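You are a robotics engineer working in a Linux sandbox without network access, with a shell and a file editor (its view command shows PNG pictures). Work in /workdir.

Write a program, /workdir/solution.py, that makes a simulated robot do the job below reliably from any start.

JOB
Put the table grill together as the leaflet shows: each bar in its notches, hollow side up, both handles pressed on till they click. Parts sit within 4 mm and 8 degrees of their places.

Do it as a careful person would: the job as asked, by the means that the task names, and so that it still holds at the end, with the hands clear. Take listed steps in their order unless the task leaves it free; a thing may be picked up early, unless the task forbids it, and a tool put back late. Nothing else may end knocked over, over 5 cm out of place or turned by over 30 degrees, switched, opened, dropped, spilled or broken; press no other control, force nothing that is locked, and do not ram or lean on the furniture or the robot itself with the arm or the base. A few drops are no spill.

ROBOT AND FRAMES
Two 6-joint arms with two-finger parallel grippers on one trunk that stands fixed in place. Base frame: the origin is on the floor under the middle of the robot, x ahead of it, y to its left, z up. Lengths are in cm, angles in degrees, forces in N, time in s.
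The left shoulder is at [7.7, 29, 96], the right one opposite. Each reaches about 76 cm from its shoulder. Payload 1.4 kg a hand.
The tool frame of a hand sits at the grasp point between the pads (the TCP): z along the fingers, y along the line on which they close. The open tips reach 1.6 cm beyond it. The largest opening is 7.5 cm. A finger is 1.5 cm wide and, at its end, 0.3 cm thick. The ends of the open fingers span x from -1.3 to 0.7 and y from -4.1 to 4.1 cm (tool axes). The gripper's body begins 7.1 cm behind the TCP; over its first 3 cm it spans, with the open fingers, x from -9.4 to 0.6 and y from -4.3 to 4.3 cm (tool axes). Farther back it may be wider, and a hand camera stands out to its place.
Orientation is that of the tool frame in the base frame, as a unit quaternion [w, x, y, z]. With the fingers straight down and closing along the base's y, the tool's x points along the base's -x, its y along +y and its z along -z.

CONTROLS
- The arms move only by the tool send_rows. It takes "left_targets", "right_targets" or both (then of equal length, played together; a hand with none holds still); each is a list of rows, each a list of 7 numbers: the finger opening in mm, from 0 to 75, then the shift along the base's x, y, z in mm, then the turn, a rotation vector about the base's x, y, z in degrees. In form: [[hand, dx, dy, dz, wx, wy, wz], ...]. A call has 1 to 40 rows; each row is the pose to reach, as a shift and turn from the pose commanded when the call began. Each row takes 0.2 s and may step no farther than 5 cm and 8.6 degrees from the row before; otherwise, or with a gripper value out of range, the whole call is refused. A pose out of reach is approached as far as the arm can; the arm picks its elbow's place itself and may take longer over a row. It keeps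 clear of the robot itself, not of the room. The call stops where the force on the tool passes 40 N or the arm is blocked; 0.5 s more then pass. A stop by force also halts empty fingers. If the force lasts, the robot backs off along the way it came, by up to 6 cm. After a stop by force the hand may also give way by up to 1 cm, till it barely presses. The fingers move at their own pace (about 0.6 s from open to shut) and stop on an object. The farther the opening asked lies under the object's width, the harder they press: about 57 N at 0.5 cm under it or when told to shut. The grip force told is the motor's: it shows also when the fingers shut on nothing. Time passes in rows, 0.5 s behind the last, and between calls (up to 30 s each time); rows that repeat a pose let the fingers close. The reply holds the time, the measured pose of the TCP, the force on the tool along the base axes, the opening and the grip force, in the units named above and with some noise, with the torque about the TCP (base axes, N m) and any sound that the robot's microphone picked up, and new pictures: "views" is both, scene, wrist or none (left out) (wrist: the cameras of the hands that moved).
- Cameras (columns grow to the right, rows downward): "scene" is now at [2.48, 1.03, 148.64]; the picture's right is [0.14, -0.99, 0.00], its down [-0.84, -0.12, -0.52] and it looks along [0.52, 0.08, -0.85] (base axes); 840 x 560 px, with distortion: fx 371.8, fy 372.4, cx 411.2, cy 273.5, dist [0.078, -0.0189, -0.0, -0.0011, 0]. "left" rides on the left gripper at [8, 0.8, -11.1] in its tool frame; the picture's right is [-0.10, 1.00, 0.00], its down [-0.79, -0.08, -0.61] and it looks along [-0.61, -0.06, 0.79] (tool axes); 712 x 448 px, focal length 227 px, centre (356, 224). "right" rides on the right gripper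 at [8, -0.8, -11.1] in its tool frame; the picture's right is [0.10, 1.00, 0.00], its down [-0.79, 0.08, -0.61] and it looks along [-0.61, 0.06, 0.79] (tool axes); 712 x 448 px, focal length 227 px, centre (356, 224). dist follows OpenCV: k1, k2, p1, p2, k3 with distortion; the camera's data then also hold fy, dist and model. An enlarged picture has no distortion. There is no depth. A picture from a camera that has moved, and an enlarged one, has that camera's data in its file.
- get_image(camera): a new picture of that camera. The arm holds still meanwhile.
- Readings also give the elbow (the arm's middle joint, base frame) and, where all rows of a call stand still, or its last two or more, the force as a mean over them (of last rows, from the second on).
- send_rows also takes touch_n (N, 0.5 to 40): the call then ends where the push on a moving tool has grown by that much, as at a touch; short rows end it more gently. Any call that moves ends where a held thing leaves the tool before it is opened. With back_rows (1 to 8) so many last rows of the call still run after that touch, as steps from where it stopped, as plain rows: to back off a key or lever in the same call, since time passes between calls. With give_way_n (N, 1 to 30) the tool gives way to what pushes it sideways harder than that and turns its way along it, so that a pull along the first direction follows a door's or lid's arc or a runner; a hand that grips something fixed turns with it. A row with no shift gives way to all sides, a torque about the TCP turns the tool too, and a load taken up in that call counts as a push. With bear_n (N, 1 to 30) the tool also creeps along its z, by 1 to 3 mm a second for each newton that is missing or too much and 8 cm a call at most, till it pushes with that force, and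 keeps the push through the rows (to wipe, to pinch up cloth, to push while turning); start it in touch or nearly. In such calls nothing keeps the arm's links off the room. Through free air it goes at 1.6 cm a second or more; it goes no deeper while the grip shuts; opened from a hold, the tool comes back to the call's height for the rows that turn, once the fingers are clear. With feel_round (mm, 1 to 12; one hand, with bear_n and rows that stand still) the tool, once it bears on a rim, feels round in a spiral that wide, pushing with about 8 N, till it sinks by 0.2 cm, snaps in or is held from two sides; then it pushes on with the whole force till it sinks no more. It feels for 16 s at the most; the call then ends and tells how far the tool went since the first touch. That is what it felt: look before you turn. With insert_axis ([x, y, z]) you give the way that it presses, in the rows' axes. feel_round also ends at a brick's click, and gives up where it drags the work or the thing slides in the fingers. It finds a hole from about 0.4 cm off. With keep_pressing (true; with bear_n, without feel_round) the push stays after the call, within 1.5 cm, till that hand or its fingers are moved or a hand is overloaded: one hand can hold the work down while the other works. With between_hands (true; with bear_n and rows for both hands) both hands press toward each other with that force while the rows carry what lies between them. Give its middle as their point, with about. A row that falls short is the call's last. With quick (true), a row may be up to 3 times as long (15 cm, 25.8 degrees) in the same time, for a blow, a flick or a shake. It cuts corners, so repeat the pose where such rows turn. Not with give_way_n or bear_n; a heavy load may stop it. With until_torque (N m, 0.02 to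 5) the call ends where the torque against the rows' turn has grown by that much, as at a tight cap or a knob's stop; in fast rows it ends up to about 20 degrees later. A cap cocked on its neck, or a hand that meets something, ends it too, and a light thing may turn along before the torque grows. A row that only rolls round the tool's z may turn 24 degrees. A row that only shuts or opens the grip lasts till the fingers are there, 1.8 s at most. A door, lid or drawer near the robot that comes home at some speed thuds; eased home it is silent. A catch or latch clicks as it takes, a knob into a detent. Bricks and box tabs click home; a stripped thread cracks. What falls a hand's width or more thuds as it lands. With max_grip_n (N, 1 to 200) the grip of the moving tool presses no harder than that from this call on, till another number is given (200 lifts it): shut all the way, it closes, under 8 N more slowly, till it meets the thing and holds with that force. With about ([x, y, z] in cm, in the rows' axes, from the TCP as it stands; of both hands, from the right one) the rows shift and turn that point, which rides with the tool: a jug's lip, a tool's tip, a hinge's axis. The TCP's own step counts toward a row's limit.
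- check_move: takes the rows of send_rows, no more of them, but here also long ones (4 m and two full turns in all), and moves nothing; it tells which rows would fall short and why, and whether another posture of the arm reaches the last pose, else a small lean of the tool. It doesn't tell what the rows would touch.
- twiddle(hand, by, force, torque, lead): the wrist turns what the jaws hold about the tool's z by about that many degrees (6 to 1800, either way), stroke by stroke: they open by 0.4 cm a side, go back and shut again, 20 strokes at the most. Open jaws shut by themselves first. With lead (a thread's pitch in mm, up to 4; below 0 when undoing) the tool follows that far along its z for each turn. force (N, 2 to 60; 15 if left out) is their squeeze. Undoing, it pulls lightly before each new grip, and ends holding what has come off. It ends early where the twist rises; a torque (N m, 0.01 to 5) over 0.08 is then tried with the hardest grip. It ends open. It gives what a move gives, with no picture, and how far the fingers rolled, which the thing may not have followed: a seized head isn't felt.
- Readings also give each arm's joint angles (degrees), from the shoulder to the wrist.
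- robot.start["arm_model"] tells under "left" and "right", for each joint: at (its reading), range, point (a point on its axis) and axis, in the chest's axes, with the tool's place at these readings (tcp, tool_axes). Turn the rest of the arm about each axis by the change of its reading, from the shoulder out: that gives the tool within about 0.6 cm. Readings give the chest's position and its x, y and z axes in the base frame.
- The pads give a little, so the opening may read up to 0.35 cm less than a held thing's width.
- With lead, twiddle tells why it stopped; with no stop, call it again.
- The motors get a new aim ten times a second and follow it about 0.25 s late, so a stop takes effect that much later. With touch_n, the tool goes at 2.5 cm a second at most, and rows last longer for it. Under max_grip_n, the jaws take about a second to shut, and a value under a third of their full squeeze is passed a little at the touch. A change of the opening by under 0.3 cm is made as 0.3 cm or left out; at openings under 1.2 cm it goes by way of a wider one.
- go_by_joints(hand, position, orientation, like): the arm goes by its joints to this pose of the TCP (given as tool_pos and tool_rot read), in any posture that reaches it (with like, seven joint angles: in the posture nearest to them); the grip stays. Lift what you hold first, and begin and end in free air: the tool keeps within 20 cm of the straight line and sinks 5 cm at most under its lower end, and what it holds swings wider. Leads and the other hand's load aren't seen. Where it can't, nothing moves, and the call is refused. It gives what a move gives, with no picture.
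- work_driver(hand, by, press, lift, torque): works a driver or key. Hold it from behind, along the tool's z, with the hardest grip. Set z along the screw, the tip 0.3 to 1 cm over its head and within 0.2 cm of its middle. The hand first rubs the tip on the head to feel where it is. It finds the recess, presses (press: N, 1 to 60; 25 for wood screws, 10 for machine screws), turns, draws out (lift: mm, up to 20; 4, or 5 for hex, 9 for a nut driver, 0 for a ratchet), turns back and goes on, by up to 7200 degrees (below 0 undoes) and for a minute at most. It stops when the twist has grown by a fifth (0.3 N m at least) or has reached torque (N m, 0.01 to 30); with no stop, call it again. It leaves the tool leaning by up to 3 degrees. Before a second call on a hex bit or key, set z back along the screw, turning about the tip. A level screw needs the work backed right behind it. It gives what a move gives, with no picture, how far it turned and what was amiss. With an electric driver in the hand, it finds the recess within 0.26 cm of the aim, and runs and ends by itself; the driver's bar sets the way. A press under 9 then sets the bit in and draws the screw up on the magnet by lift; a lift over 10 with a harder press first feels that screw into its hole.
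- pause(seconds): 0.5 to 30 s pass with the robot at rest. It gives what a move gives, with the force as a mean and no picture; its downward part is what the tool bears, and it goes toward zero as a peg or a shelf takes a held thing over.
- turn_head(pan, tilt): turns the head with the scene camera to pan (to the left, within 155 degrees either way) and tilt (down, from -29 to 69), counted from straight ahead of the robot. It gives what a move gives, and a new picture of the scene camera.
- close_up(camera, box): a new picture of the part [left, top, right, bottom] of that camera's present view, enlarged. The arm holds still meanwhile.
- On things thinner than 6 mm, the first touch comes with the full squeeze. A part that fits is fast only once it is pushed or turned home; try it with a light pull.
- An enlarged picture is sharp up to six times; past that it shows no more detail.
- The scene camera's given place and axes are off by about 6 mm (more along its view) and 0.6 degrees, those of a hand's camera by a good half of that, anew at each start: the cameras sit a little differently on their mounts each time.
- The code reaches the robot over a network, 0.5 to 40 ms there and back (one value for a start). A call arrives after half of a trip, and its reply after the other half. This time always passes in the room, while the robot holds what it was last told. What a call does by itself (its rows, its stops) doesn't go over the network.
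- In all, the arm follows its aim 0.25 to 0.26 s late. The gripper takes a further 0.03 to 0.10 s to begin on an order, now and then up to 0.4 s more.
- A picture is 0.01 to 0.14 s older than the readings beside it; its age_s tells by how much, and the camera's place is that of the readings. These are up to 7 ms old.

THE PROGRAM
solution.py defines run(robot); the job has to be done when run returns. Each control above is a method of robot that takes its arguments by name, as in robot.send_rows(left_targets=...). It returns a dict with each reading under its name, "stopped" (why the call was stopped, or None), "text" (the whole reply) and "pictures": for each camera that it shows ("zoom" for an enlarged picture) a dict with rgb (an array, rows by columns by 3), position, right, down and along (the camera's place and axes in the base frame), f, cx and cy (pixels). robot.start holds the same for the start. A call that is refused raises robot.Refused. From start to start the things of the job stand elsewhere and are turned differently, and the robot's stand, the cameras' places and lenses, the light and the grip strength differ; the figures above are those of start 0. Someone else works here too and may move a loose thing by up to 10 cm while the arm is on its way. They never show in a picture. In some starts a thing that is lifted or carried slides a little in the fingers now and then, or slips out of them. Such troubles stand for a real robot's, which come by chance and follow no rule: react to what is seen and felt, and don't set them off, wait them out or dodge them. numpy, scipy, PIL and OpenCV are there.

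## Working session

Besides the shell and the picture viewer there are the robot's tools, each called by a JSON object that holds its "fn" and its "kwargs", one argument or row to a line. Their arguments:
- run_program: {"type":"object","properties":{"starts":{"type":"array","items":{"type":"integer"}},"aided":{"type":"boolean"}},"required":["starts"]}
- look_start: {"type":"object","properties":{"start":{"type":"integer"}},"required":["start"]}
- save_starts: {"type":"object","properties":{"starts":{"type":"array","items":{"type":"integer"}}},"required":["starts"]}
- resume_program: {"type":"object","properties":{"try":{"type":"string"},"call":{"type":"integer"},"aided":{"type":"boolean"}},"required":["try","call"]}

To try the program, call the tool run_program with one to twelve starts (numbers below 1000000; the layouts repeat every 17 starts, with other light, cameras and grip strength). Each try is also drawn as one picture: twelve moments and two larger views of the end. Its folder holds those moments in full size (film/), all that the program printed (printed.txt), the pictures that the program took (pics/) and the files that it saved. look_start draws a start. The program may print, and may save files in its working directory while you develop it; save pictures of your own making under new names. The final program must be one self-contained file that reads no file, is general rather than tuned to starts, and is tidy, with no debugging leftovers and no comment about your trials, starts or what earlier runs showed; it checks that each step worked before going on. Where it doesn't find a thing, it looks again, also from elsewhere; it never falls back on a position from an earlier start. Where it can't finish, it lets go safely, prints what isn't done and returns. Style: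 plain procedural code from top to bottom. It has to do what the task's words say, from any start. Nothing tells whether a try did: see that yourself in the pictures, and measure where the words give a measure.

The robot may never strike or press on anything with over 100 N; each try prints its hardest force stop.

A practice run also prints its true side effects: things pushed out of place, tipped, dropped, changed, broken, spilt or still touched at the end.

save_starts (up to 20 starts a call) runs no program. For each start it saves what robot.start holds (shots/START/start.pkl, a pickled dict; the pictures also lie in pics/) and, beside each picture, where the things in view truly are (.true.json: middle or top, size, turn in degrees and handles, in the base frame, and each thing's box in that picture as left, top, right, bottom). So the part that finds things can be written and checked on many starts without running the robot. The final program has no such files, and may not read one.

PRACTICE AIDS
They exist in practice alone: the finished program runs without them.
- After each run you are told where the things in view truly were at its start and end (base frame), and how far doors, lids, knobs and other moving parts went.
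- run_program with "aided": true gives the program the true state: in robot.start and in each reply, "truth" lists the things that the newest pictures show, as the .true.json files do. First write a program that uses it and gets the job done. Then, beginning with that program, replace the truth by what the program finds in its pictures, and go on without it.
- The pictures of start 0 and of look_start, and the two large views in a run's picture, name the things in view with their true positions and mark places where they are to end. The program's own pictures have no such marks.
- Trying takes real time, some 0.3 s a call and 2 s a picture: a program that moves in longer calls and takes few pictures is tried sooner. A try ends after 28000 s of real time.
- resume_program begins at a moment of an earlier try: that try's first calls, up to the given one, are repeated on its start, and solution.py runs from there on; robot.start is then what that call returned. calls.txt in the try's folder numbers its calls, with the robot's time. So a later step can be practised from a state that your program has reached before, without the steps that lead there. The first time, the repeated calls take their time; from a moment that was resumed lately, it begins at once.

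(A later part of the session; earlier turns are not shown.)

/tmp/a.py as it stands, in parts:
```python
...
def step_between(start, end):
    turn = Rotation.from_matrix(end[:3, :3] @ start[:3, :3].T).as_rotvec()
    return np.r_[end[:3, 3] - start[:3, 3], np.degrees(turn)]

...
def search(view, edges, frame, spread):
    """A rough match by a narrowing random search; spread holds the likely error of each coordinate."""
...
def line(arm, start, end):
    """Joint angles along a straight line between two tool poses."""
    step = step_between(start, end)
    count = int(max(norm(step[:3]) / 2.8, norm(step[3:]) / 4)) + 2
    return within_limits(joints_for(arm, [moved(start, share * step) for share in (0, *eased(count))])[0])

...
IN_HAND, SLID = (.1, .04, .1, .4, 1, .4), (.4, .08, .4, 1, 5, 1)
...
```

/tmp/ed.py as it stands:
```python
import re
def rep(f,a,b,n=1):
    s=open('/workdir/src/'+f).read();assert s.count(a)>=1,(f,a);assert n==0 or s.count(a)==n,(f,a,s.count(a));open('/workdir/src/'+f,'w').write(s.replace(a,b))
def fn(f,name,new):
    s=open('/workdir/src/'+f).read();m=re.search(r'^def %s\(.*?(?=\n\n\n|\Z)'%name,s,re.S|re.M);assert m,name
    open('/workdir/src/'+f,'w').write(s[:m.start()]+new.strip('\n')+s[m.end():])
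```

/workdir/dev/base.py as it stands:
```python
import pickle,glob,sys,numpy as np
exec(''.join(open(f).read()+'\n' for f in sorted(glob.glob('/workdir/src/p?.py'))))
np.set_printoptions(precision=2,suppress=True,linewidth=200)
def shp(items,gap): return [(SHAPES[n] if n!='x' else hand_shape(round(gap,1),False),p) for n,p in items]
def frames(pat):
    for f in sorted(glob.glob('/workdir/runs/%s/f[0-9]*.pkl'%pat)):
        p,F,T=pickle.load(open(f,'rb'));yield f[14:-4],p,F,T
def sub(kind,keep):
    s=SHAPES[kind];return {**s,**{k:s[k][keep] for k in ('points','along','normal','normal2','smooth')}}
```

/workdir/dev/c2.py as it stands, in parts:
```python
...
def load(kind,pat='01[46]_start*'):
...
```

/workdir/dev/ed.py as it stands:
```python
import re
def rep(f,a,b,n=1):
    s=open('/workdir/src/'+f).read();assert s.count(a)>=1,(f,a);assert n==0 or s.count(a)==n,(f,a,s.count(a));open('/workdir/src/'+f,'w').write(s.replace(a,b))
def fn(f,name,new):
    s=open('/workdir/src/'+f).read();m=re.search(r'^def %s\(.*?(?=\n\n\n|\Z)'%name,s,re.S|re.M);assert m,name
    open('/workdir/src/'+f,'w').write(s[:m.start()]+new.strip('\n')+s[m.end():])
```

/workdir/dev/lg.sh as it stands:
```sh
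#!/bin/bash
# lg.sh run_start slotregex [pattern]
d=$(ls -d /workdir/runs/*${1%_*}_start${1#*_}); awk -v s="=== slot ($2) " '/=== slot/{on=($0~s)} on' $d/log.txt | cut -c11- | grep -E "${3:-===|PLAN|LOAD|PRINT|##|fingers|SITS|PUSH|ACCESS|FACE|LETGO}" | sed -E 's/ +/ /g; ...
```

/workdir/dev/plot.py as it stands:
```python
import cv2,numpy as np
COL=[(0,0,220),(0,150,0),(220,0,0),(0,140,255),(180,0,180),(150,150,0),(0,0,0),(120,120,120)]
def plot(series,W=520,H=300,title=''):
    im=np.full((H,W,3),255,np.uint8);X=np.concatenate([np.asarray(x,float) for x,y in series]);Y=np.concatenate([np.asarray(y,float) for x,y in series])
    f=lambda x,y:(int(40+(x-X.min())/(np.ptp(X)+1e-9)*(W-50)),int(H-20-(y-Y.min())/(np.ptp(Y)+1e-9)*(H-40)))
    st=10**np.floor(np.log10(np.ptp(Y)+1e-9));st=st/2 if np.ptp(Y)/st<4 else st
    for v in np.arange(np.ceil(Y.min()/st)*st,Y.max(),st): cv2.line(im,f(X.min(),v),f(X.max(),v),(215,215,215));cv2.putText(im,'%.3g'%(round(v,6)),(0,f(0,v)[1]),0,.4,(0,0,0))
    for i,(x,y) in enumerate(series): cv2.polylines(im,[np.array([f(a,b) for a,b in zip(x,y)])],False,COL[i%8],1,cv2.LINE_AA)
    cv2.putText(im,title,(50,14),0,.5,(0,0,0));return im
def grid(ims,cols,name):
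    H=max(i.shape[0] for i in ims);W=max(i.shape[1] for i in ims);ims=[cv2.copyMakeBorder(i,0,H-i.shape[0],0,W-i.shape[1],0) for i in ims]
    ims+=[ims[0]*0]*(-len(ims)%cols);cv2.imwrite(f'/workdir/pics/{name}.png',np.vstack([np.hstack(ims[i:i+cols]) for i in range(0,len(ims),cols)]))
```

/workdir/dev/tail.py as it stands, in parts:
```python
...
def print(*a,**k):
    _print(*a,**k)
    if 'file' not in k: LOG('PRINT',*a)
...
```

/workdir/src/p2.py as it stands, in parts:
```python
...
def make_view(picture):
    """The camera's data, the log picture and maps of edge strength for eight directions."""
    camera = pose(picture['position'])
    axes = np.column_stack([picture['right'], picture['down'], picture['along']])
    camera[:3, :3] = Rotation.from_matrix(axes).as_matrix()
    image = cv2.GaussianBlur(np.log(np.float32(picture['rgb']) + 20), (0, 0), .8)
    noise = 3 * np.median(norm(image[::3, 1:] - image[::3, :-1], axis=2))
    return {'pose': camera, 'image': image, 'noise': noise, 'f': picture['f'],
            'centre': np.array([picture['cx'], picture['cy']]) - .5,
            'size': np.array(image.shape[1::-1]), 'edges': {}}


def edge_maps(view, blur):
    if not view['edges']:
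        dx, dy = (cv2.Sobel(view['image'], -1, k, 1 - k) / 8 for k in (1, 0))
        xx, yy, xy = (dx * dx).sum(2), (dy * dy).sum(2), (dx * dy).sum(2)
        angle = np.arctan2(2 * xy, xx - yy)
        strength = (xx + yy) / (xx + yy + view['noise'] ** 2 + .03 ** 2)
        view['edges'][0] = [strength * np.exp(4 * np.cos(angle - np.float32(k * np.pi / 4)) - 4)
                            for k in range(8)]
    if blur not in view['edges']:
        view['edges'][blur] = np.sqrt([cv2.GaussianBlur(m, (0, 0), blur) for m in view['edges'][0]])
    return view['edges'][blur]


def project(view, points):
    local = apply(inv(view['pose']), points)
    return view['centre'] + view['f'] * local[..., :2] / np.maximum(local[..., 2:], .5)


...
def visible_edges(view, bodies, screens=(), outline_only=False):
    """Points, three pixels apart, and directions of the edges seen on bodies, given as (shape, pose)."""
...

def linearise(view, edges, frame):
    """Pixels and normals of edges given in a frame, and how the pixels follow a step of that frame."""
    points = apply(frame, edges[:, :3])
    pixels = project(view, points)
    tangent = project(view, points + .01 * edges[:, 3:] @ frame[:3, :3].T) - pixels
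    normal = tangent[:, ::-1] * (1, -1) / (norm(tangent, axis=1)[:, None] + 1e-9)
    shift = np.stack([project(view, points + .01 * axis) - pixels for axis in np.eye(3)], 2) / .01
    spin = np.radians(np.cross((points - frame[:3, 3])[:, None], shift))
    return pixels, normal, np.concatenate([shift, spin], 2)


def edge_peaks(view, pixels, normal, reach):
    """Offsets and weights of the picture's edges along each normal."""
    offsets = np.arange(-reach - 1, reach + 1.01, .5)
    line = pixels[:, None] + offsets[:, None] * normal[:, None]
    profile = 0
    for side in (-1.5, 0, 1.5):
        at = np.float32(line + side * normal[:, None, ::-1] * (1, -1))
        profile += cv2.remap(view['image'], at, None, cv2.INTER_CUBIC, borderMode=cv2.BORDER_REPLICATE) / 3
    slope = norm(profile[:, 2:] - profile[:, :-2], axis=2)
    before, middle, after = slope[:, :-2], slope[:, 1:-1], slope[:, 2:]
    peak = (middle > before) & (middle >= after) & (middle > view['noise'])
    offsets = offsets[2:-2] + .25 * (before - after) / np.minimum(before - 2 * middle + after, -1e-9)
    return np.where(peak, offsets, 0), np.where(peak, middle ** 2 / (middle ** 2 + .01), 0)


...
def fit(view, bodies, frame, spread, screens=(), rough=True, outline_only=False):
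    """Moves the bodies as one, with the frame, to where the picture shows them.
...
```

```bash
cd /workdir; for k in pan grate cup gutter; do grep -h "SITS.* $k " runs/03[02]_*/log.txt | sed -E 's/.*SITS //; s/ +/ /g' | cut -c1-70; echo; done; dev/lg.sh 032_46 '[4-9]' '===|PLAN|PRINT|##|SITS|LOWER'
```

```text
True 46 pan est [-0.06 -0.03 4.07] tilt 1 0.81 0.80 0.82
True 46 pan est [-0.18 -0.02 4.04] tilt 0 0.83 0.83 0.83
True 52 pan est [-0.32 0.07 4.04] tilt 1 0.80 0.81 0.82
True 71 pan est [-0.08 0.05 4.08] tilt 1 0.81 0.80 0.82
True 47 pan est [-0.2 -0. 4.13] tilt 1 0.76 0.76 0.77
True 73 pan est [0.02 0.05 4.11] tilt 1 0.80 0.80 0.80
True 46 pan est [-0.11 -0.04 4.09] tilt 1 0.80 0.80 0.81
True 55 pan est [-0.11 0. 4.09] tilt 1 0.79 0.79 0.80
True 48 pan est [-0.03 -0.03 4.04] tilt 0 0.82 0.81 0.82
True 47 pan est [-0.06 -0.05 4.06] tilt 0 0.83 0.83 0.82
True 72 pan est [-0.18 0.02 4.11] tilt 1 0.77 0.77 0.78
True 45 pan est [-0.1 0. 4.06] tilt 1 0.81 0.81 0.83
True 44 pan est [-0.19 0.01 4.11] tilt 1 0.72 0.73 0.75
True 69 pan est [-0.11 0.07 4.1 ] tilt 1 0.80 0.80 0.81
True 50 pan est [-0.16 -0.05 4.06] tilt 1 0.81 0.82 0.82
True 48 pan est [-0.31 0.07 4.06] tilt 1 0.81 0.82 0.82
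True 45 pan est [-0.09 0. 4.07] tilt 1 0.80 0.81 0.81

True 101 grate est [-0.02 0. 6.49] tilt 0 0.77 0.77 0.77
True 102 grate est [-0.18 0.07 6.51] tilt 0 0.79 0.79 0.79
True 152 grate est [-0.11 0.02 6.5 ] tilt 0 0.75 0.76 0.75
True 109 grate est [0. 0.15 6.5 ] tilt 0 0.75 0.75 0.75
True 106 grate est [-0.1 0.05 6.53] tilt 0 0.73 0.73 0.73
True 127 grate est [-0.02 0.05 6.51] tilt 0 0.73 0.73 0.73
True 127 grate est [-0.11 0.07 6.49] tilt 0 0.76 0.76 0.76
True 134 grate est [-0.17 0.04 6.51] tilt 0 0.77 0.77 0.77
True 104 grate est [-0.12 0. 6.51] tilt 0 0.78 0.78 0.78
True 103 grate est [-0.03 -0.03 6.5 ] tilt 0 0.78 0.78 0.79
True 171 grate est [-0.16 0.07 6.52] tilt 0 0.71 0.72 0.72
True 103 grate est [-0.07 0.03 6.5 ] tilt 0 0.77 0.78 0.78
False 80 grate est [-0.3 -0.15 6.52] tilt 0 0.78 0.78 0.78
True 109 grate est [-0.12 0.1 6.52] tilt 0 0.74 0.74 0.74
True 144 grate est [-0.17 0.05 6.52] tilt 1 0.72 0.71 0.71
True 158 grate est [-0.22 -0.04 6.49] tilt 0 0.78 0.78 0.78
True 106 grate est [-0.18 0.05 6.51] tilt 0 0.79 0.79 0.79
True 85 grate est [-0.18 0.02 6.5 ] tilt 1 0.75 0.75 0.76

True 132 cup est [-10.4 -0.08 3.04] tilt 0 0.81 0.81 0.81
True 136 cup est [-10.46 0.05 3.04] tilt 0 0.80 0.80 0.81
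True 182 cup est [-10.41 0.11 3.05] tilt 0 0.78 0.77 0.78
True 139 cup est [-10.5 -0.05 3.04] tilt 0 0.77 0.77 0.78
True 136 cup est [-10.32 0.05 3. ] tilt 0 0.71 0.72 0.74
True 160 cup est [-10.5 -0.1 3.05] tilt 0 0.78 0.78 0.79
True 159 cup est [-10.52 -0.05 3.05] tilt 0 0.80 0.80 0.81
True 170 cup est [-10.38 0.01 3.05] tilt 0 0.81 0.82 0.83
True 135 cup est [-10.39 -0.11 3.02] tilt 0 0.80 0.79 0.79
True 136 cup est [-10.32 0.06 3.01] tilt 0 0.79 0.78 0.80
True 202 cup est [-10.41 -0.07 3.04] tilt 0 0.76 0.76 0.77
True 135 cup est [-10.51 0.02 3.04] tilt 0 0.79 0.78 0.79
True 140 cup est [-10.53 0.07 3.06] tilt 0 0.73 0.73 0.75
True 177 cup est [-10.5 -0.08 3.05] tilt 0 0.80 0.79 0.78
True 189 cup est [-10.46 0.05 3.02] tilt 0 0.79 0.79 0.80
True 137 cup est [-10.39 0.05 3.03] tilt 0 0.78 0.78 0.78
True 129 cup est [-10.53 0.02 3.06] tilt 0 0.81 0.81 0.81

True 170 gutter est [-9.14 0. 7.17] tilt 0 0.82 0.82 0.83
True 174 gutter est [-9.25 0.06 7.15] tilt 0 0.83 0.83 0.83
True 228 gutter est [-9.32 0.05 7.2 ] tilt 1 0.81 0.81 0.82
True 181 gutter est [-9.17 0.05 7.19] tilt 1 0.80 0.80 0.82
True 208 gutter est [-9.2 -0.15 7.25] tilt 1 0.79 0.79 0.80
True 196 gutter est [-9.24 -0.08 7.22] tilt 0 0.80 0.80 0.80
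True 196 gutter est [-9.15 0.07 7.2 ] tilt 0 0.83 0.83 0.83
True 221 gutter est [-9.11 0.03 7.17] tilt 0 0.82 0.82 0.83
True 173 gutter est [-9.37 0.03 7.15] tilt 0 0.83 0.82 0.83
True 175 gutter est [-9.24 0.04 7.18] tilt 1 0.82 0.82 0.83
True 252 gutter est [-9.22 -0.01 7.21] tilt 0 0.81 0.80 0.82
True 171 gutter est [-9.21 0.13 7.18] tilt 1 0.82 0.82 0.83
True 180 gutter est [-9.24 -0.03 7.22] tilt 1 0.78 0.78 0.78
True 215 gutter est [-9.47 -0.18 7.21] tilt 0 0.78 0.78 0.79
True 227 gutter est [-9.22 0.07 7.17] tilt 0 0.81 0.81 0.82
True 195 gutter est [-9.31 0.09 7.15] tilt 1 0.83 0.82 0.83
True 165 gutter est [-9.22 0.07 7.19] tilt 0 0.82 0.82 0.83

=== slot 4 bar call 188
PLAN bar 5.6 right (45.7 -35.4 77.0 y1 t44 l2) (55.4 -3.6 86.1 y-3 t44 l0) 
 LOWER True bar [0. 0.] [-0.16 -0.07 0.2 -0.16 1. 0.15]
 SITS True 212 bar est [-0.21 -9.01 9.07] tilt 0 0.65 0.65 0.67
=== slot 5 bar call 220
PLAN bar 0.9 right (42.1 -28.6 76.4 y25 t38 l1) (57.1 -1.0 85.5 y-3 t38 l0) 
 LOWER True bar [0. 0.] [-0.09 -0.07 -0.05 -0.86 1.18 0.12]
 SITS True 243 bar est [-0.01 -5.39 9.05] tilt 0 0.76 0.77 0.77
=== slot 6 bar call 251
PLAN bar 1.1 left (42.1 -16.6 76.4 y-8 t38 l1) (57.3 2.6 85.5 y-3 t38 l0) 
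 LOWER True bar [0. 0.] [-0.14 0.1 0.08 0.56 1.35 -0.05]
 SITS True 276 bar est [-0.14 -1.81 9.11] tilt 0 0.74 0.74 0.75
=== slot 7 bar call 284
PLAN bar 0.7 left (40.0 24.1 76.3 y0 t38 l-1) (57.5 6.2 85.5 y-3 t38 l0) 
 LOWER True bar [0. 0.] [-0.25 0.06 0.1 1.05 1.45 0.03]
 SITS True 307 bar est [-0.24 1.8 9.09] tilt 0 0.71 0.71 0.71
=== slot 8 bar call 314
PLAN bar 0.7 left (41.0 29.9 76.3 y-5 t38 l-1) (57.7 9.8 85.5 y-3 t38 l0) 
 LOWER True bar [0. 0.] [-0.22 0.03 0.14 1.3 1.33 -0.1 ]
 SITS True 339 bar est [-0.18 5.39 9.07] tilt 0 0.70 0.70 0.69
=== slot 9 bar call 346
PLAN bar 5.7 left (37.3 34.7 77.0 y-2 t30 l-2) (56.3 12.6 86.1 y-3 t30 l0) 
 LOWER False bar [0. 0.] [0.43 -0.16 0.77 0.34 0.66 0.06]
 LOWER False bar [-0.22 0. ] [0.19 -0.11 1.35 -0.52 -1.21 0.14]
 LOWER False bar [0.22 0. ] [0.32 -0.05 1.47 -0.48 -3.52 -0.03]
 LOWER False bar [0. 0.22] [0.25 0.13 1.52 -0.55 -4.27 0.12]
 LOWER False bar [0. -0.22] [0.02 -0.15 1.31 -0.3 -1.84 0.09]
PRINT the bar does not go down into its place
=== slot 9 bar call 404
PLAN bar 5.7 left (49.1 34.3 76.9 y0 t30 l-1) (56.4 12.7 86.1 y-3 t30 l0) 
 LOWER False bar [0. 0.] [-0.18 0.05 1.28 -0.65 0.6 0.01]
 LOWER False bar [-0.22 0. ] [-0.22 -0.07 1.22 -0.36 -0.22 -0.15]
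PRINT the left hand cannot be lined up
=== slot 9 bar call 481
PLAN bar 5.7 left (51.6 27.0 76.9 y-14 t30 l-1) (56.2 12.5 86.1 y-3 t30 l0) 
 LOWER False bar [0. 0.] [0.35 -0.02 0.75 0.08 -0.82 0. ]
 LOWER False bar [-0.22 0. ] [0.08 -0.06 1.42 -0.69 -1.03 -0.03]
 LOWER True bar [0.22 0. ] [0.24 -0.05 0.44 -0.85 -0.28 -0.02]
 SITS True 519 bar est [0.13 9.03 9.06] tilt 0 0.71 0.70 0.73
```

```bash
cd /workdir; grep -h -A3 "=== slot [49] " runs/03[02]_*/log.txt | grep PLAN | cut -c11-110 | sort -k3 -n -t' ' | awk '{print $3}' | tr '\n' ' '; echo; dev/lg.sh 032_46 '9' '===|PLAN|PRINT|##|SITS|LOWER|LOAD|fingers|PUSH|fit bar' | head -64
```

```text
5.2 5.3 5.4 5.5 5.5 5.5 5.5 5.5 5.6 5.6 5.6 5.6 5.6 5.6 5.7 5.7 5.7 5.7 5.7 5.7 5.7 5.7 5.7 5.8 6.0 6.0 6.0 6.1 6.1 6.1 6.1 6.1 6.2 6.4 6.6 7.3 7.9 8.4 
=== slot 9 bar call 346
PLAN bar 5.7 left (37.3 34.7 77.0 y-2 t30 l-2) (56.3 12.6 86.1 y-3 t30 l0) 
 v350 fit bar 1 0.72 471 [0.01 -0. -0. -0.06 -0. 0. ]
 v350 fit bar 1 0.72 471 [0.01 -0. -0. -0.07 -0.01 0.02]
 v350 fit bar 1 0.70 480 [0.05 -0.02 0.15 -0.65 -1.06 -0. ]
 v352 fit bar 1 0.71 505 [0.04 0.02 -0.04 0.21 -0.2 0.09]
 v352 fit bar 1 0.71 499 [0.05 0.01 -0.03 0.18 -0.23 0.07]
 v352 fit bar 1 0.71 497 [0.09 0.15 -0.02 4.64 -0.84 0.07]
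 fingers 0 0.11 58.8
 v358 fit bar 1 0.71 404 [-0.07 0. 0.04 0.37 -0.21 0.17]
 v358 fit bar 1 0.71 399 [-0.08 0. 0.02 0.57 -0.43 0.13]
 LOAD 358 est [-20.22 29.96 2.4 ] tilt 2 slid 0.1 0
 v361 fit bar 1 0.58 405 [0.11 -0.01 -0.14 0.4 0.66 0.05]
 v361 fit bar 1 0.61 388 [-0.03 0.01 -0.1 0.79 1.89 -0.3 ]
 LOAD 361 est [-0.34 9.09 12.24] tilt 1 slid 0.2 1
 v364 fit bar 1 0.55 403 [0.05 0.02 -0.36 0.11 3.5 0.31]
 v364 fit bar 1 0.64 418 [0.01 0.07 -0.9 2.05 1.75 -0.82]
 LOAD 364 est [-0.31 8.85 11.89] tilt 3 slid 0.9 3
 PUSH 1.5 [60.3 13.13 83.82] [0.02 -0.01 0.03] 
 LOWER False bar [0. 0.] [0.43 -0.16 0.77 0.34 0.66 0.06]
 v372 fit bar 1 0.65 428 [-0.07 0.01 0.01 0.4 -1.66 -0.35]
 v372 fit bar 1 0.65 423 [-0.13 0.02 -0.09 1.39 -2.86 -0.92]
 LOAD 372 est [0.04 8.92 11.52] tilt 2 slid 0.2 2
 PUSH 1.5 [60.08 13.17 84.43] [0. -0. 0.] 
 LOWER False bar [-0.22 0. ] [0.19 -0.11 1.35 -0.52 -1.21 0.14]
 v376 fit bar 1 0.64 440 [0.07 0.02 -0.01 0.11 -2.11 -0.25]
 v376 fit bar 1 0.64 415 [-0.02 -0.03 0.86 -3.17 -4.24 1.09]
 LOAD 376 est [0.4 8.93 11.06] tilt 4 slid 0.1 2
 PUSH 1.5 [60.22 13.23 84.54] [-0. 0. 0.] 
 LOWER False bar [0.22 0. ] [0.32 -0.05 1.47 -0.48 -3.52 -0.03]
 v382 fit bar 1 0.70 443 [-0.01 0. -0.01 0.44 -0.91 -0.29]
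 v382 fit bar 1 0.70 440 [-0.02 0.01 -0.02 0.97 -1.17 -0.53]
 LOAD 382 est [0.17 9.18 10.99] tilt 4 slid 0.1 1
 PUSH 1.5 [60.12 13.42 84.58] [0.02 -0.01 0.02] 
 LOWER False bar [0. 0.22] [0.25 0.13 1.52 -0.55 -4.27 0.12]
 v387 fit bar 1 0.60 440 [-0.02 -0. 0.03 0.11 -1.16 0.06]
 v387 fit bar 1 0.62 418 [-0.13 -0.05 0.76 -2.95 -3.14 1.11]
 LOAD 387 est [0.27 8.72 11.05] tilt 3 slid 0.1 1
 PUSH 1.5 [59.89 13.14 84.36] [0.02 -0. 0.03] 
 LOWER False bar [0. -0.22] [0.02 -0.15 1.31 -0.3 -1.84 0.09]
PRINT the bar does not go down into its place
 PUSH 1 [51.86 35.01 74.74] [0. -0. -0.] 
 fingers 1.3 1.3 0.1
 v404 fit bar 1 0.77 483 [0.02 0.01 -0. 0.19 -0.03 -0.04]
 v404 fit bar 1 0.71 476 [-0.01 -0.01 0. 0.14 0.07 -0.17]
 v404 fit bar 1 0.71 433 [0.02 -0.01 0. -0.07 0.04 0.06]
 v404 fit bar 1 0.77 376 [-0.02 0.02 -0. 0.04 0.01 0.22]
 v404 fit bar 1 0.78 380 [0.01 0.04 0. 0.05 -0.08 0.17]
=== slot 9 bar call 404
PLAN bar 5.7 left (49.1 34.3 76.9 y0 t30 l-1) (56.4 12.7 86.1 y-3 t30 l0) 
 v408 fit bar 1 0.73 421 [0.04 0.01 -0.05 -0.01 -0.07 0.08]
 v408 fit bar 1 0.73 427 [0.04 0.01 -0.05 -0.02 -0.07 0.08]
 v408 fit bar 1 0.70 365 [0.87 0.01 -0.52 -0.1 4.21 0.08]
 v411 fit bar 1 0.65 491 [0.04 0. -0.06 0.21 -0.15 -0.02]
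 v411 fit bar 1 0.64 492 [0.04 0. -0.05 0.24 -0.16 -0.04]
 v411 fit bar 1 0.68 498 [0.09 0.11 -0.06 3.46 -0.58 0.01]
 fingers 0 0.13 59.3
 v417 fit bar 1 0.69 390 [-0.02 -0.01 0.04 0.86 -0.14 0.07]
 v417 fit bar 1 0.70 393 [-0.02 0.01 0.06 1.38 0.23 -0.25]
 LOAD 417 est [-8.71 30.34 2.23] tilt 2 slid 0.1 1
 v420 fit bar 1 0.58 410 [0.14 0.01 -0.18 0.05 0.92 0.05]
 v420 fit bar 1 0.66 409 [-0. 0.1 -0.99 2.64 0.86 -1.19]
 LOAD 420 est [-0.43 8.9 12.91] tilt 3 slid 0.9 3
 v428 fit bar 1 0.66 406 [-0.01 0.01 -0.1 0.32 0.06 -0.29]
```

```bash
cd /workdir/dev; cat v.py; python v.py 032_46 2 0.7 358 361 364 420
```

```text
import sys,cv2,glob
from plot import grid
# usage: v.py run_start cols scale [x0,y0,x1,y1] n n n
d=glob.glob('/workdir/runs/*%s_start%s'%tuple(sys.argv[1].split('_')))[0];cols=int(sys.argv[2]);sc=float(sys.argv[3]);ims=[];crop=None
for a in sys.argv[4:]:
    if ',' in a: crop=list(map(int,a.split(',')));continue
    f=d+'/v%03d.jpg'%int(a) if a.isdigit() else glob.glob(d+'/pics/%03d_*.png'%int(a[1:]))[0] if a[0]=='p' else sorted(glob.glob(d+'/film/*'))[int(a[1:])]
    im=cv2.imread(f)
    if a[0]=='p' and im.shape[1]<900: im=cv2.resize((255*(im/255)**.65).astype('uint8'),None,fx=2,fy=2,interpolation=cv2.INTER_CUBIC)
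    if crop: im=im[crop[1]:crop[3],crop[0]:crop[2]]
    im=cv2.resize(im,None,fx=sc,fy=sc,interpolation=cv2.INTER_AREA if sc<1 else cv2.INTER_CUBIC);cv2.putText(im,a,(5,18),0,.6,(0,255,255),2);ims.append(im)
grid(ims,cols,'o1')
```

View /workdir/pics/o1.png

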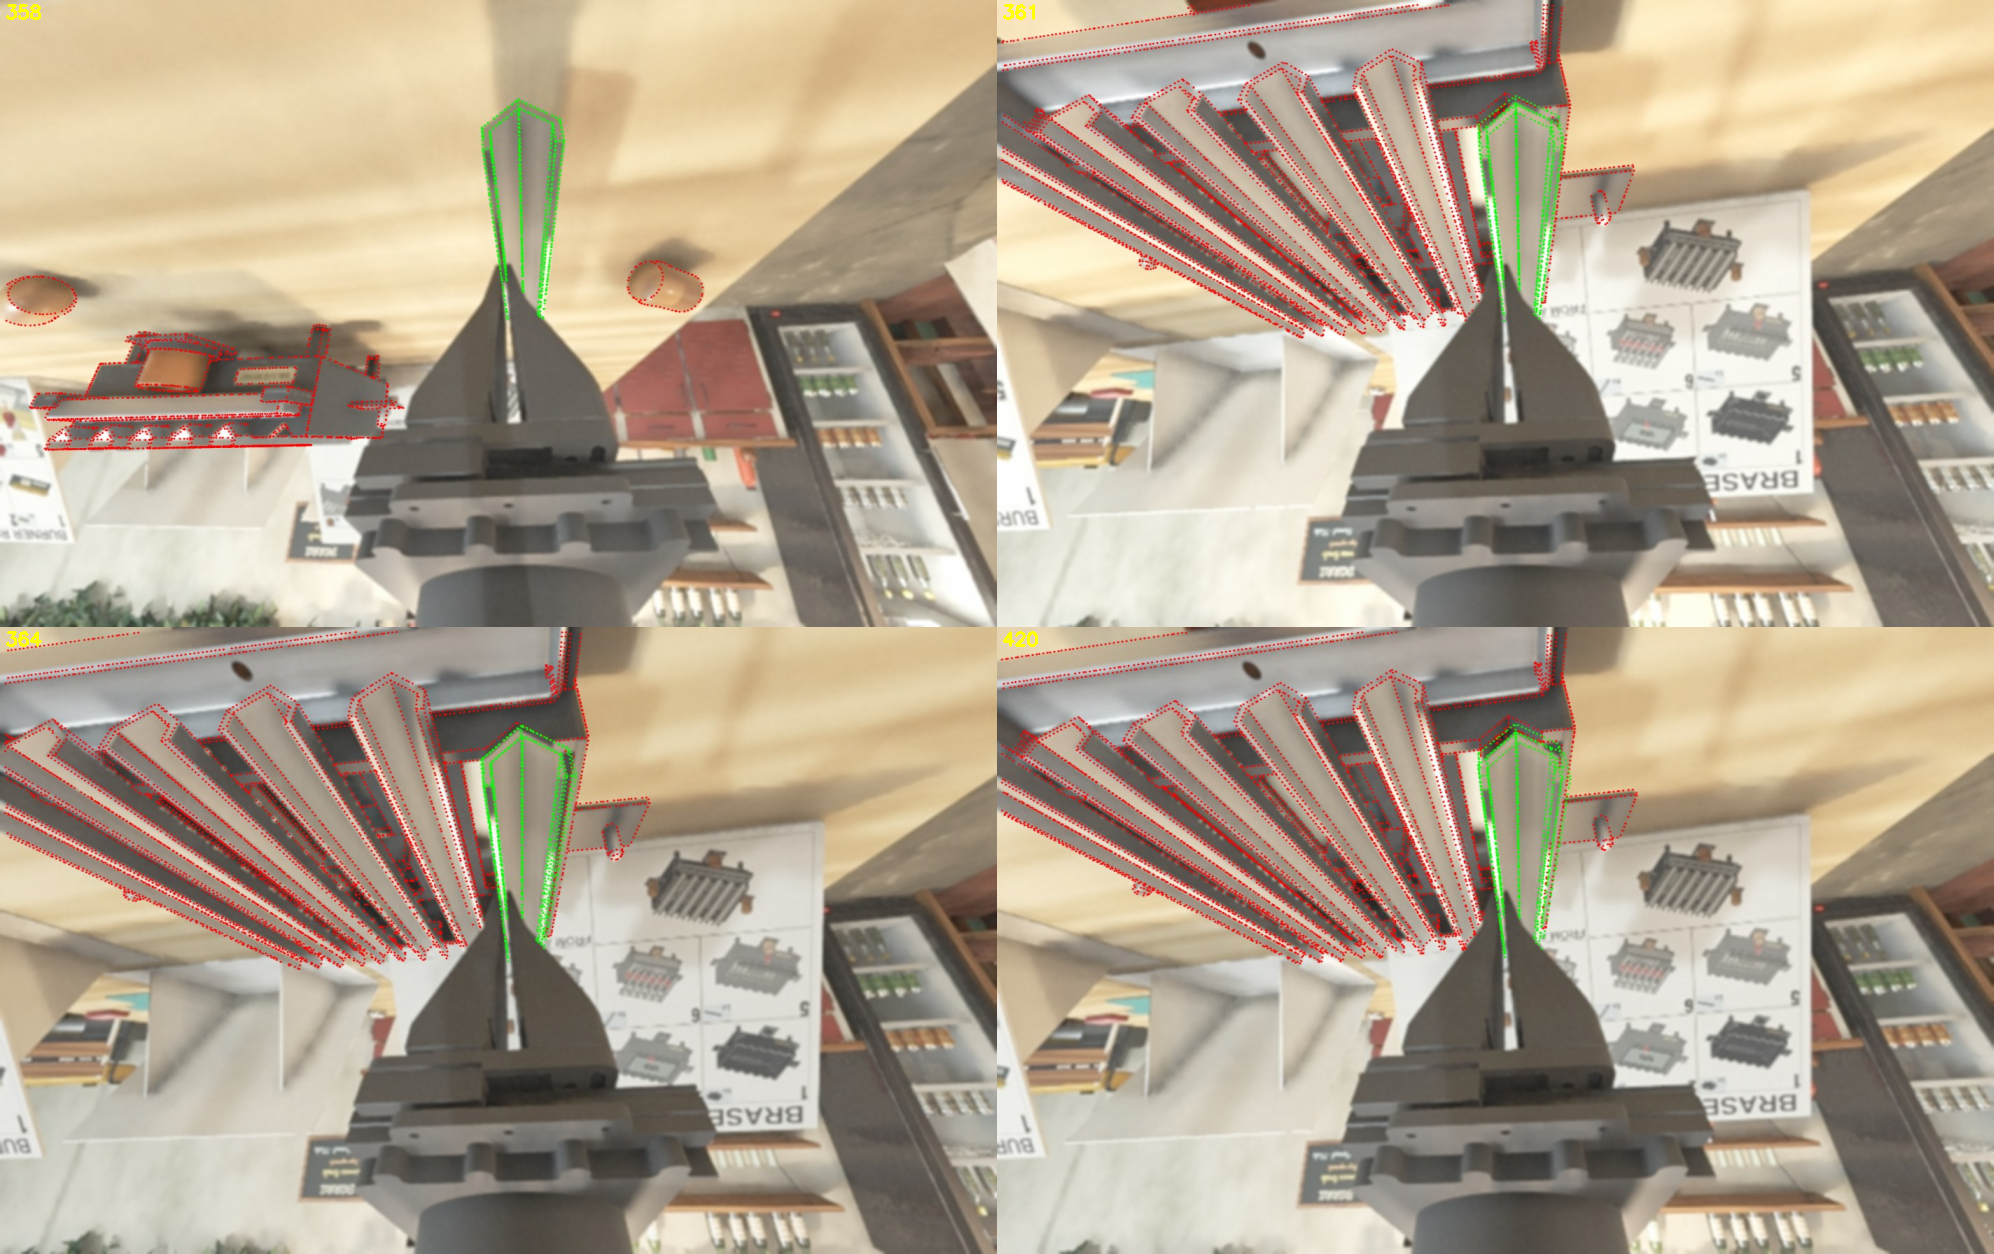

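```bash
cd /workdir; cat > dev/slid_stats.py <<'E'
exec(open('/workdir/dev/base.py').read())
import re
rows=[];N=0
for d in sorted(glob.glob('/workdir/runs/02[5-9]_*')+glob.glob('/workdir/runs/03*')):
    L=open(d+'/log.txt').read().split('\n');F=[]
    for l in L:
        m=re.search(r'v(\d+) fit (\w+) 1 ([\d.]+) \d+ \[(.*)\]',l)
        if m: F.append((m[1],m[2],float(m[3]),np.array(m[4].split(),float)))
        if ' LOAD ' in l:
            n=l.split('LOAD')[1].split()[0];f=[x for x in F[-2:] if int(x[0])==int(n) and x[1]!='grill']
            if len(f)==2:
                N+=1
                if f[1][2]-f[0][2]>=.05 or norm(f[0][3][:3])>.3: print(d[-11:],n,f[0][1],f[0][2],f[1][2],f[0][3].round(1),f[1][3].round(1),'ACC' if f[1][2]-f[0][2]>=.05 else '')
print(N)
E
python dev/slid_stats.py | sed -E 's/ +/ /g; s/\[ /[/g' | cut -c1-130
```

```text
028_start13 319 bar 0.51 0.62 [0.4 -0. -0.3 -0. 3.4 -0.1] [0.1 -0. 0.1 -0. 4.3 -0.4] ACC
028_start21 66 grate 0.46 0.41 [-0.3 -0.1 0.5 0.6 -0.7 0.3] [-0.8 -0.1 -0.1 -0.5 9.8 -0.3] 
028_start23 314 bar 0.6 0.72 [0.4 -0. -0.3 0.2 3.5 -0.2] [0.2 -0. 0.1 0.1 3.8 -0.2] ACC
028_start27 468 bar 0.49 0.62 [0.2 0. -0. 0.2 1.3 0.3] [0. 0. -0.1 -0.1 2.9 0.5] ACC
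028_start27 473 bar 0.49 0.56 [0.3 0. -0.2 -0.2 1.6 -0. ] [0.1 0. -0. 0. 2.5 0. ] ACC
028_start27 567 handle 0.46 0.69 [-0.1 0.1 0. 0. -0.1 0.3] [0.9 0. 0.2 0.4 -11.8 1.4] ACC
028_start27 575 handle 0.69 0.81 [0. 0. -0. 0. -0.6 0.1] [0.1 -0. 0. -0. -10.6 -0.2] ACC
028_start30 197 gutter 0.7 0.72 [-0.3 0.1 0.1 -0. -0.9 0.1] [-0.2 0.1 0. -0.7 1.1 0. ] 
028_start30 300 bar 0.53 0.67 [0.2 -0. -0.2 -0.1 1.7 0.2] [0. -0. -0.1 -0. 2.8 -0.2] ACC
028_start30 367 bar 0.44 0.6 [0.1 0. -0.1 0.2 2. 0.2] [0. 0. -0.1 -0. 5.1 0.6] ACC
028_start30 418 bar 0.41 0.5 [0.1 0. -0.3 0. -0.2 0.2] [-0. 0. -0.1 -0.7 1.7 0.5] ACC
030_start35 234 bar 0.46 0.4 [-0.2 0.1 -0.3 0.4 -1.3 0.7] [-0.3 0.1 -0.6 0.9 -4.2 0.6] 
030_start35 237 bar 0.48 0.53 [0. 0.1 -0.3 0.5 -2.2 0.9] [-0.1 0.1 -1. 4.8 -5.6 -2.1] ACC
030_start35 242 bar 0.55 0.56 [0.1 0. -0.3 -0.1 0.3 -0.5] [0.2 0. -0.4 0.6 1.3 -0.3] 
030_start36 33 pan 0.4 0.78 [0.2 0. 0.4 -0.1 5.7 0.1] [0.7 -0. 0.7 0. 0.4 0.1] ACC
030_start36 207 gutter 0.7 0.7 [0. -0. -0.3 -0.3 -0.3 -0.4] [-0. 0. -0.5 -0.1 -1.2 -0.6] 
030_start41 122 grate 0.55 0.8 [0.1 -0. 0.2 -0.3 -0.9 -0.2] [0.2 -0. 0.3 -1. -1. 0.6] ACC
032_start46 65 grate 0.37 0.81 [0.1 -0. -0.1 0. 0.5 0. ] [0.5 -0. 0.5 -0.5 0. -0.1] ACC
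032_start46 266 bar 0.47 0.56 [0.2 0.1 -0.2 -0.5 1.6 -0.5] [0.1 0. 0.2 -0. 4.7 0.1] ACC
032_start46 364 bar 0.55 0.64 [0. 0. -0.4 0.1 3.5 0.3] [0. 0.1 -0.9 2. 1.8 -0.8] ACC
032_start46 420 bar 0.58 0.66 [0.1 0. -0.2 0. 0.9 0. ] [-0. 0.1 -1. 2.6 0.9 -1.2] ACC
032_start46 498 bar 0.61 0.68 [-0. 0. -0. 0.1 -0.3 -0.2] [0.1 0.1 -1. 2. -1.1 -0.7] ACC
032_start46 511 bar 0.62 0.67 [0.1 0. -0.1 0.2 0. 0. ] [-0.1 -0. 0.9 -2.9 -5.4 0.7] ACC
032_start47 415 bar 0.48 0.53 [0. -0. -0. -0.1 0.2 0. ] [-0. -0. -0.1 -0.3 -1. 0.3] ACC
938
```

```bash
cd /workdir; cat > /tmp/e.py <<'E'
exec(open('/workdir/dev/ed.py').read())
rep('p2.py',"""'size': np.array(image.shape[1::-1]), 'edges': {}}""","""'size': np.array(image.shape[1::-1]), 'edges': {}, 'trust': np.ones(image.shape[:2], np.float32)}""")
rep('p2.py',"strength = (xx + yy) / (xx","strength = view['trust'] * (xx + yy) / (xx")
rep('p2.py',"""    peak = (middle > before) & (middle >= after) & (middle > view['noise'])
""","""    trust = cv2.remap(view['trust'], np.float32(line[:, 2:-2]), None, cv2.INTER_LINEAR, borderValue=1)
    peak = (middle > before) & (middle >= after) & (middle > view['noise']) & (trust > .5)
""")
rep('p2.py','''def linearise(view''','''def disregard(view, edges):
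    """Keeps later matches from catching on these edges, which are already accounted for."""
    for pixel in project(view, edges[:, :3]):
        cv2.circle(view['trust'], np.int32(8 * pixel + .5).tolist(), RAD, 0, -1, shift=3)
    view['edges'] = {}


def linearise(view''')
E
python /tmp/e.py; cat > dev/t_mask.py <<'E'
exec(open('/workdir/dev/base.py').read())
from multiprocessing import Pool
RAD=14
def one(f):
    global RAD
    p,F,T=pickle.load(open(f,'rb'))
    F=[x for x in F if tuple(x['spread'])==IN_HAND]
    if not F: return
    x=F[0];out=[]
    for RAD in (0,12,18):
        v=make_view(p);v['pose']=x['cam'];B=shp(x['bodies'],x['gap']);S=shp(x['screens'],x['gap'])
        if RAD and len(S)>1: disregard(v,visible_edges(v,S[1:],S[:1]+B))
        a=fit(v,B,np.eye(4),IN_HAND,S,rough=False);b=fit(v,B,np.eye(4),SLID,S)
        out.append((a[1],b[1],step_between(np.eye(4),a[0]),step_between(np.eye(4),b[0])))
    return f[14:-4],x['bodies'][0][0],out
if __name__=='__main__':
    fs=sorted(sum([glob.glob('/workdir/runs/%s/f[0-9]*.pkl'%g) for g in sys.argv[1:]],[]))
    R=[r for r in Pool(2).imap(one,fs,8) if r];pickle.dump(R,open('/tmp/mask.pkl','wb'))
E
time python dev/t_mask.py '028_*' '030_start3[56]' '030_start41' '032_start4[67]'; cat > dev/t_mask2.py <<'E'
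import pickle,numpy as np
np.set_printoptions(precision=1,suppress=True,linewidth=200)
R=pickle.load(open('/tmp/mask.pkl','rb'));print(len(R))
for n,k,o in R:
    if any(x[1]-x[0]>=.05 for x in o):
        print(n,k[:3],*['| %.2f %.2f %s'%(x[0],x[1],(x[3] if x[1]-x[0]>=.05 else x[2])[[0,2,4]]) for x in o])
for k in ('pan','grate','cup','gutter','bar','handle'):
    for i in range(3):
        A=np.array([np.r_[o[i][0],o[i][2]] for n,kk,o in R if kk==k and all(x[1]-x[0]<.05 for x in o)])
        print(k,len(A),'%.2f %.2f'%(A[:,0].mean(),np.percentile(A[:,0],5)),(100*np.sqrt((A[:,1:]**2).mean(0))).round())
E
python dev/t_mask2.py | sed -E 's/ +/ /g; s/\[ /[/g'
```

```text
349
028_start13/f319 bar | 0.51 0.63 [0.1 0.1 4.2] | 0.44 0.59 [0.1 0.1 4.1] | 0.37 0.56 [0.1 0.1 4.2]
028_start13/f512 han | 0.73 0.76 [0. 0. -1.2] | 0.73 0.78 [0.1 -0. -3. ] | 0.73 0.78 [0.1 -0. -3. ]
028_start21/f066 gra | 0.46 0.56 [-0.5 -0. 10.5] | 0.46 0.55 [-0.5 0.8 14.6] | 0.46 0.77 [0.2 0.1 0.1]
028_start23/f314 bar | 0.60 0.71 [0.2 0.1 3.9] | 0.51 0.64 [0.2 0.1 4. ] | 0.61 0.63 [0.2 0.1 3.8]
028_start27/f468 bar | 0.49 0.61 [0. -0.1 3. ] | 0.44 0.57 [0. -0.1 2.9] | 0.53 0.54 [0. -0.1 2.6]
028_start27/f473 bar | 0.49 0.57 [0.1 -0. 2.3] | 0.51 0.49 [0. -0. 2.3] | 0.49 0.50 [0. 0. 2.1]
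028_start27/f567 han | 0.46 0.68 [0.9 0.2 -11.9] | 0.39 0.49 [-0.1 0.4 11.3] | 0.34 0.52 [-0.3 0.6 12.1]
028_start27/f575 han | 0.69 0.82 [0.1 0. -10.6] | 0.45 0.60 [0.1 -0. -10.3] | 0.45 0.59 [0.2 -0. -9.8]
028_start30/f300 bar | 0.53 0.66 [0. -0.1 2.8] | 0.63 0.63 [0. -0.1 2.6] | 0.58 0.60 [0. -0. 2.7]
028_start30/f367 bar | 0.44 0.58 [0.1 -0.1 5.2] | 0.36 0.53 [0.1 -0.1 5.1] | 0.31 0.50 [0. -0.1 5. ]
028_start30/f418 bar | 0.41 0.50 [-0.1 -0.1 0.8] | 0.43 0.46 [-0.1 -0.1 1.6] | 0.34 0.41 [-0.3 -0.3 -2.5]
030_start35/f237 bar | 0.48 0.52 [0. -0.3 -2.2] | 0.43 0.48 [-0.5 -0.6 -9.2] | 0.42 0.46 [-0.2 -0.1 -2.9]
030_start36/f033 pan | 0.40 0.78 [0.7 0.7 0.5] | 0.40 0.75 [0.7 0.7 0.5] | 0.40 0.72 [0.7 0.7 0.5]
030_start36/f514 han | 0.75 0.80 [-0. 0. -1.4] | 0.75 0.80 [-0. 0. -1.4] | 0.75 0.81 [0.1 -0. -4.4]
030_start36/f517 han | 0.79 0.78 [-0. -0.1 0.4] | 0.68 0.77 [-0.2 0.1 -4.8] | 0.65 0.75 [-0.2 0.2 -5.4]
030_start41/f122 gra | 0.55 0.80 [0.2 0.3 -1. ] | 0.50 0.73 [0.2 0.3 -1. ] | 0.48 0.70 [0.2 0.3 -1. ]
032_start46/f065 gra | 0.37 0.81 [0.5 0.5 0.1] | 0.37 0.77 [0.5 0.5 0. ] | 0.36 0.74 [0.5 0.5 0.1]
032_start46/f164 gut | 0.70 0.64 [0. -0.1 1.2] | 0.62 0.67 [0. 0.3 0.7] | 0.60 0.68 [-0. 1. -15.9]
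032_start46/f203 bar | 0.65 0.67 [0. -0. 0.] | 0.49 0.52 [0. -0. -0.] | 0.46 0.53 [0. -0. -0.]
032_start46/f266 bar | 0.47 0.56 [0.1 0.2 4.8] | 0.39 0.47 [0.1 0.2 4.7] | 0.36 0.45 [0.1 0.2 4.7]
032_start46/f364 bar | 0.55 0.65 [0. -0.9 1.6] | 0.60 0.60 [-0.1 -0. 0.8] | 0.58 0.56 [-0.1 -0. 0.8]
032_start46/f372 bar | 0.65 0.66 [-0.1 0. -1.7] | 0.49 0.53 [-0.3 0.4 -3.5] | 0.48 0.53 [-0.2 1.2 0.8]
032_start46/f376 bar | 0.64 0.63 [0.1 -0. -2.1] | 0.54 0.58 [0.1 0.2 -0.8] | 0.38 0.55 [0. 1. -3.3]
032_start46/f387 bar | 0.60 0.61 [-0. 0. -1.2] | 0.45 0.54 [-0.2 1.7 -5.1] | 0.46 0.54 [-0.2 1.6 -5.4]
032_start46/f420 bar | 0.58 0.67 [-0. -1. 0.7] | 0.57 0.58 [-0.1 -0.1 1.1] | 0.54 0.55 [-0.1 -0.1 0.8]
032_start46/f498 bar | 0.61 0.68 [0.1 -1. -1.2] | 0.59 0.59 [-0. 0. -0.1] | 0.56 0.56 [-0. 0. -0.1]
032_start46/f511 bar | 0.62 0.67 [-0.1 0.9 -5.2] | 0.56 0.63 [-0.1 1. -4.8] | 0.50 0.59 [-0.1 1.1 -3.7]
032_start46/f544 han | 0.78 0.78 [-0. 0. -0.] | 0.76 0.76 [-0. 0. -0.4] | 0.71 0.77 [-0.2 0.3 -7.1]
032_start47/f171 cup | 0.79 0.78 [0. -0.1 -0.1] | 0.73 0.78 [0.1 -0.1 -0.5] | 0.73 0.75 [0. -0.1 -0.1]
pan 23 0.75 0.69 [5. 2. 3. 41. 19. 32.]
pan 23 0.74 0.69 [4. 2. 3. 40. 19. 33.]
pan 23 0.74 0.68 [4. 2. 3. 40. 19. 33.]
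grate 35 0.80 0.76 [5. 1. 4. 34. 9. 26.]
grate 35 0.78 0.72 [5. 1. 4. 34. 9. 26.]
grate 35 0.77 0.70 [5. 1. 4. 34. 9. 26.]
cup 27 0.80 0.76 [4. 1. 6. 10. 75. 7.]
cup 27 0.76 0.70 [4. 1. 6. 11. 81. 8.]
cup 27 0.74 0.68 [4. 1. 7. 11. 78. 8.]
gutter 26 0.70 0.64 [9. 5. 12. 27. 83. 22.]
gutter 26 0.67 0.58 [9. 6. 12. 27. 92. 27.]
gutter 26 0.65 0.56 [9. 6. 13. 25. 91. 25.]
bar 161 0.66 0.55 [5. 2. 6. 28. 46. 20.]
bar 161 0.61 0.46 [5. 2. 7. 28. 48. 20.]
bar 161 0.59 0.43 [5. 2. 8. 28. 54. 20.]
handle 48 0.76 0.70 [4. 1. 6. 5. 33. 15.]
handle 48 0.72 0.63 [3. 1. 5. 6. 34. 15.]
handle 48 0.70 0.58 [3. 1. 5. 5. 32. 15.]
real	3m50.788s
user	7m25.479s
sys	0m10.743s
```

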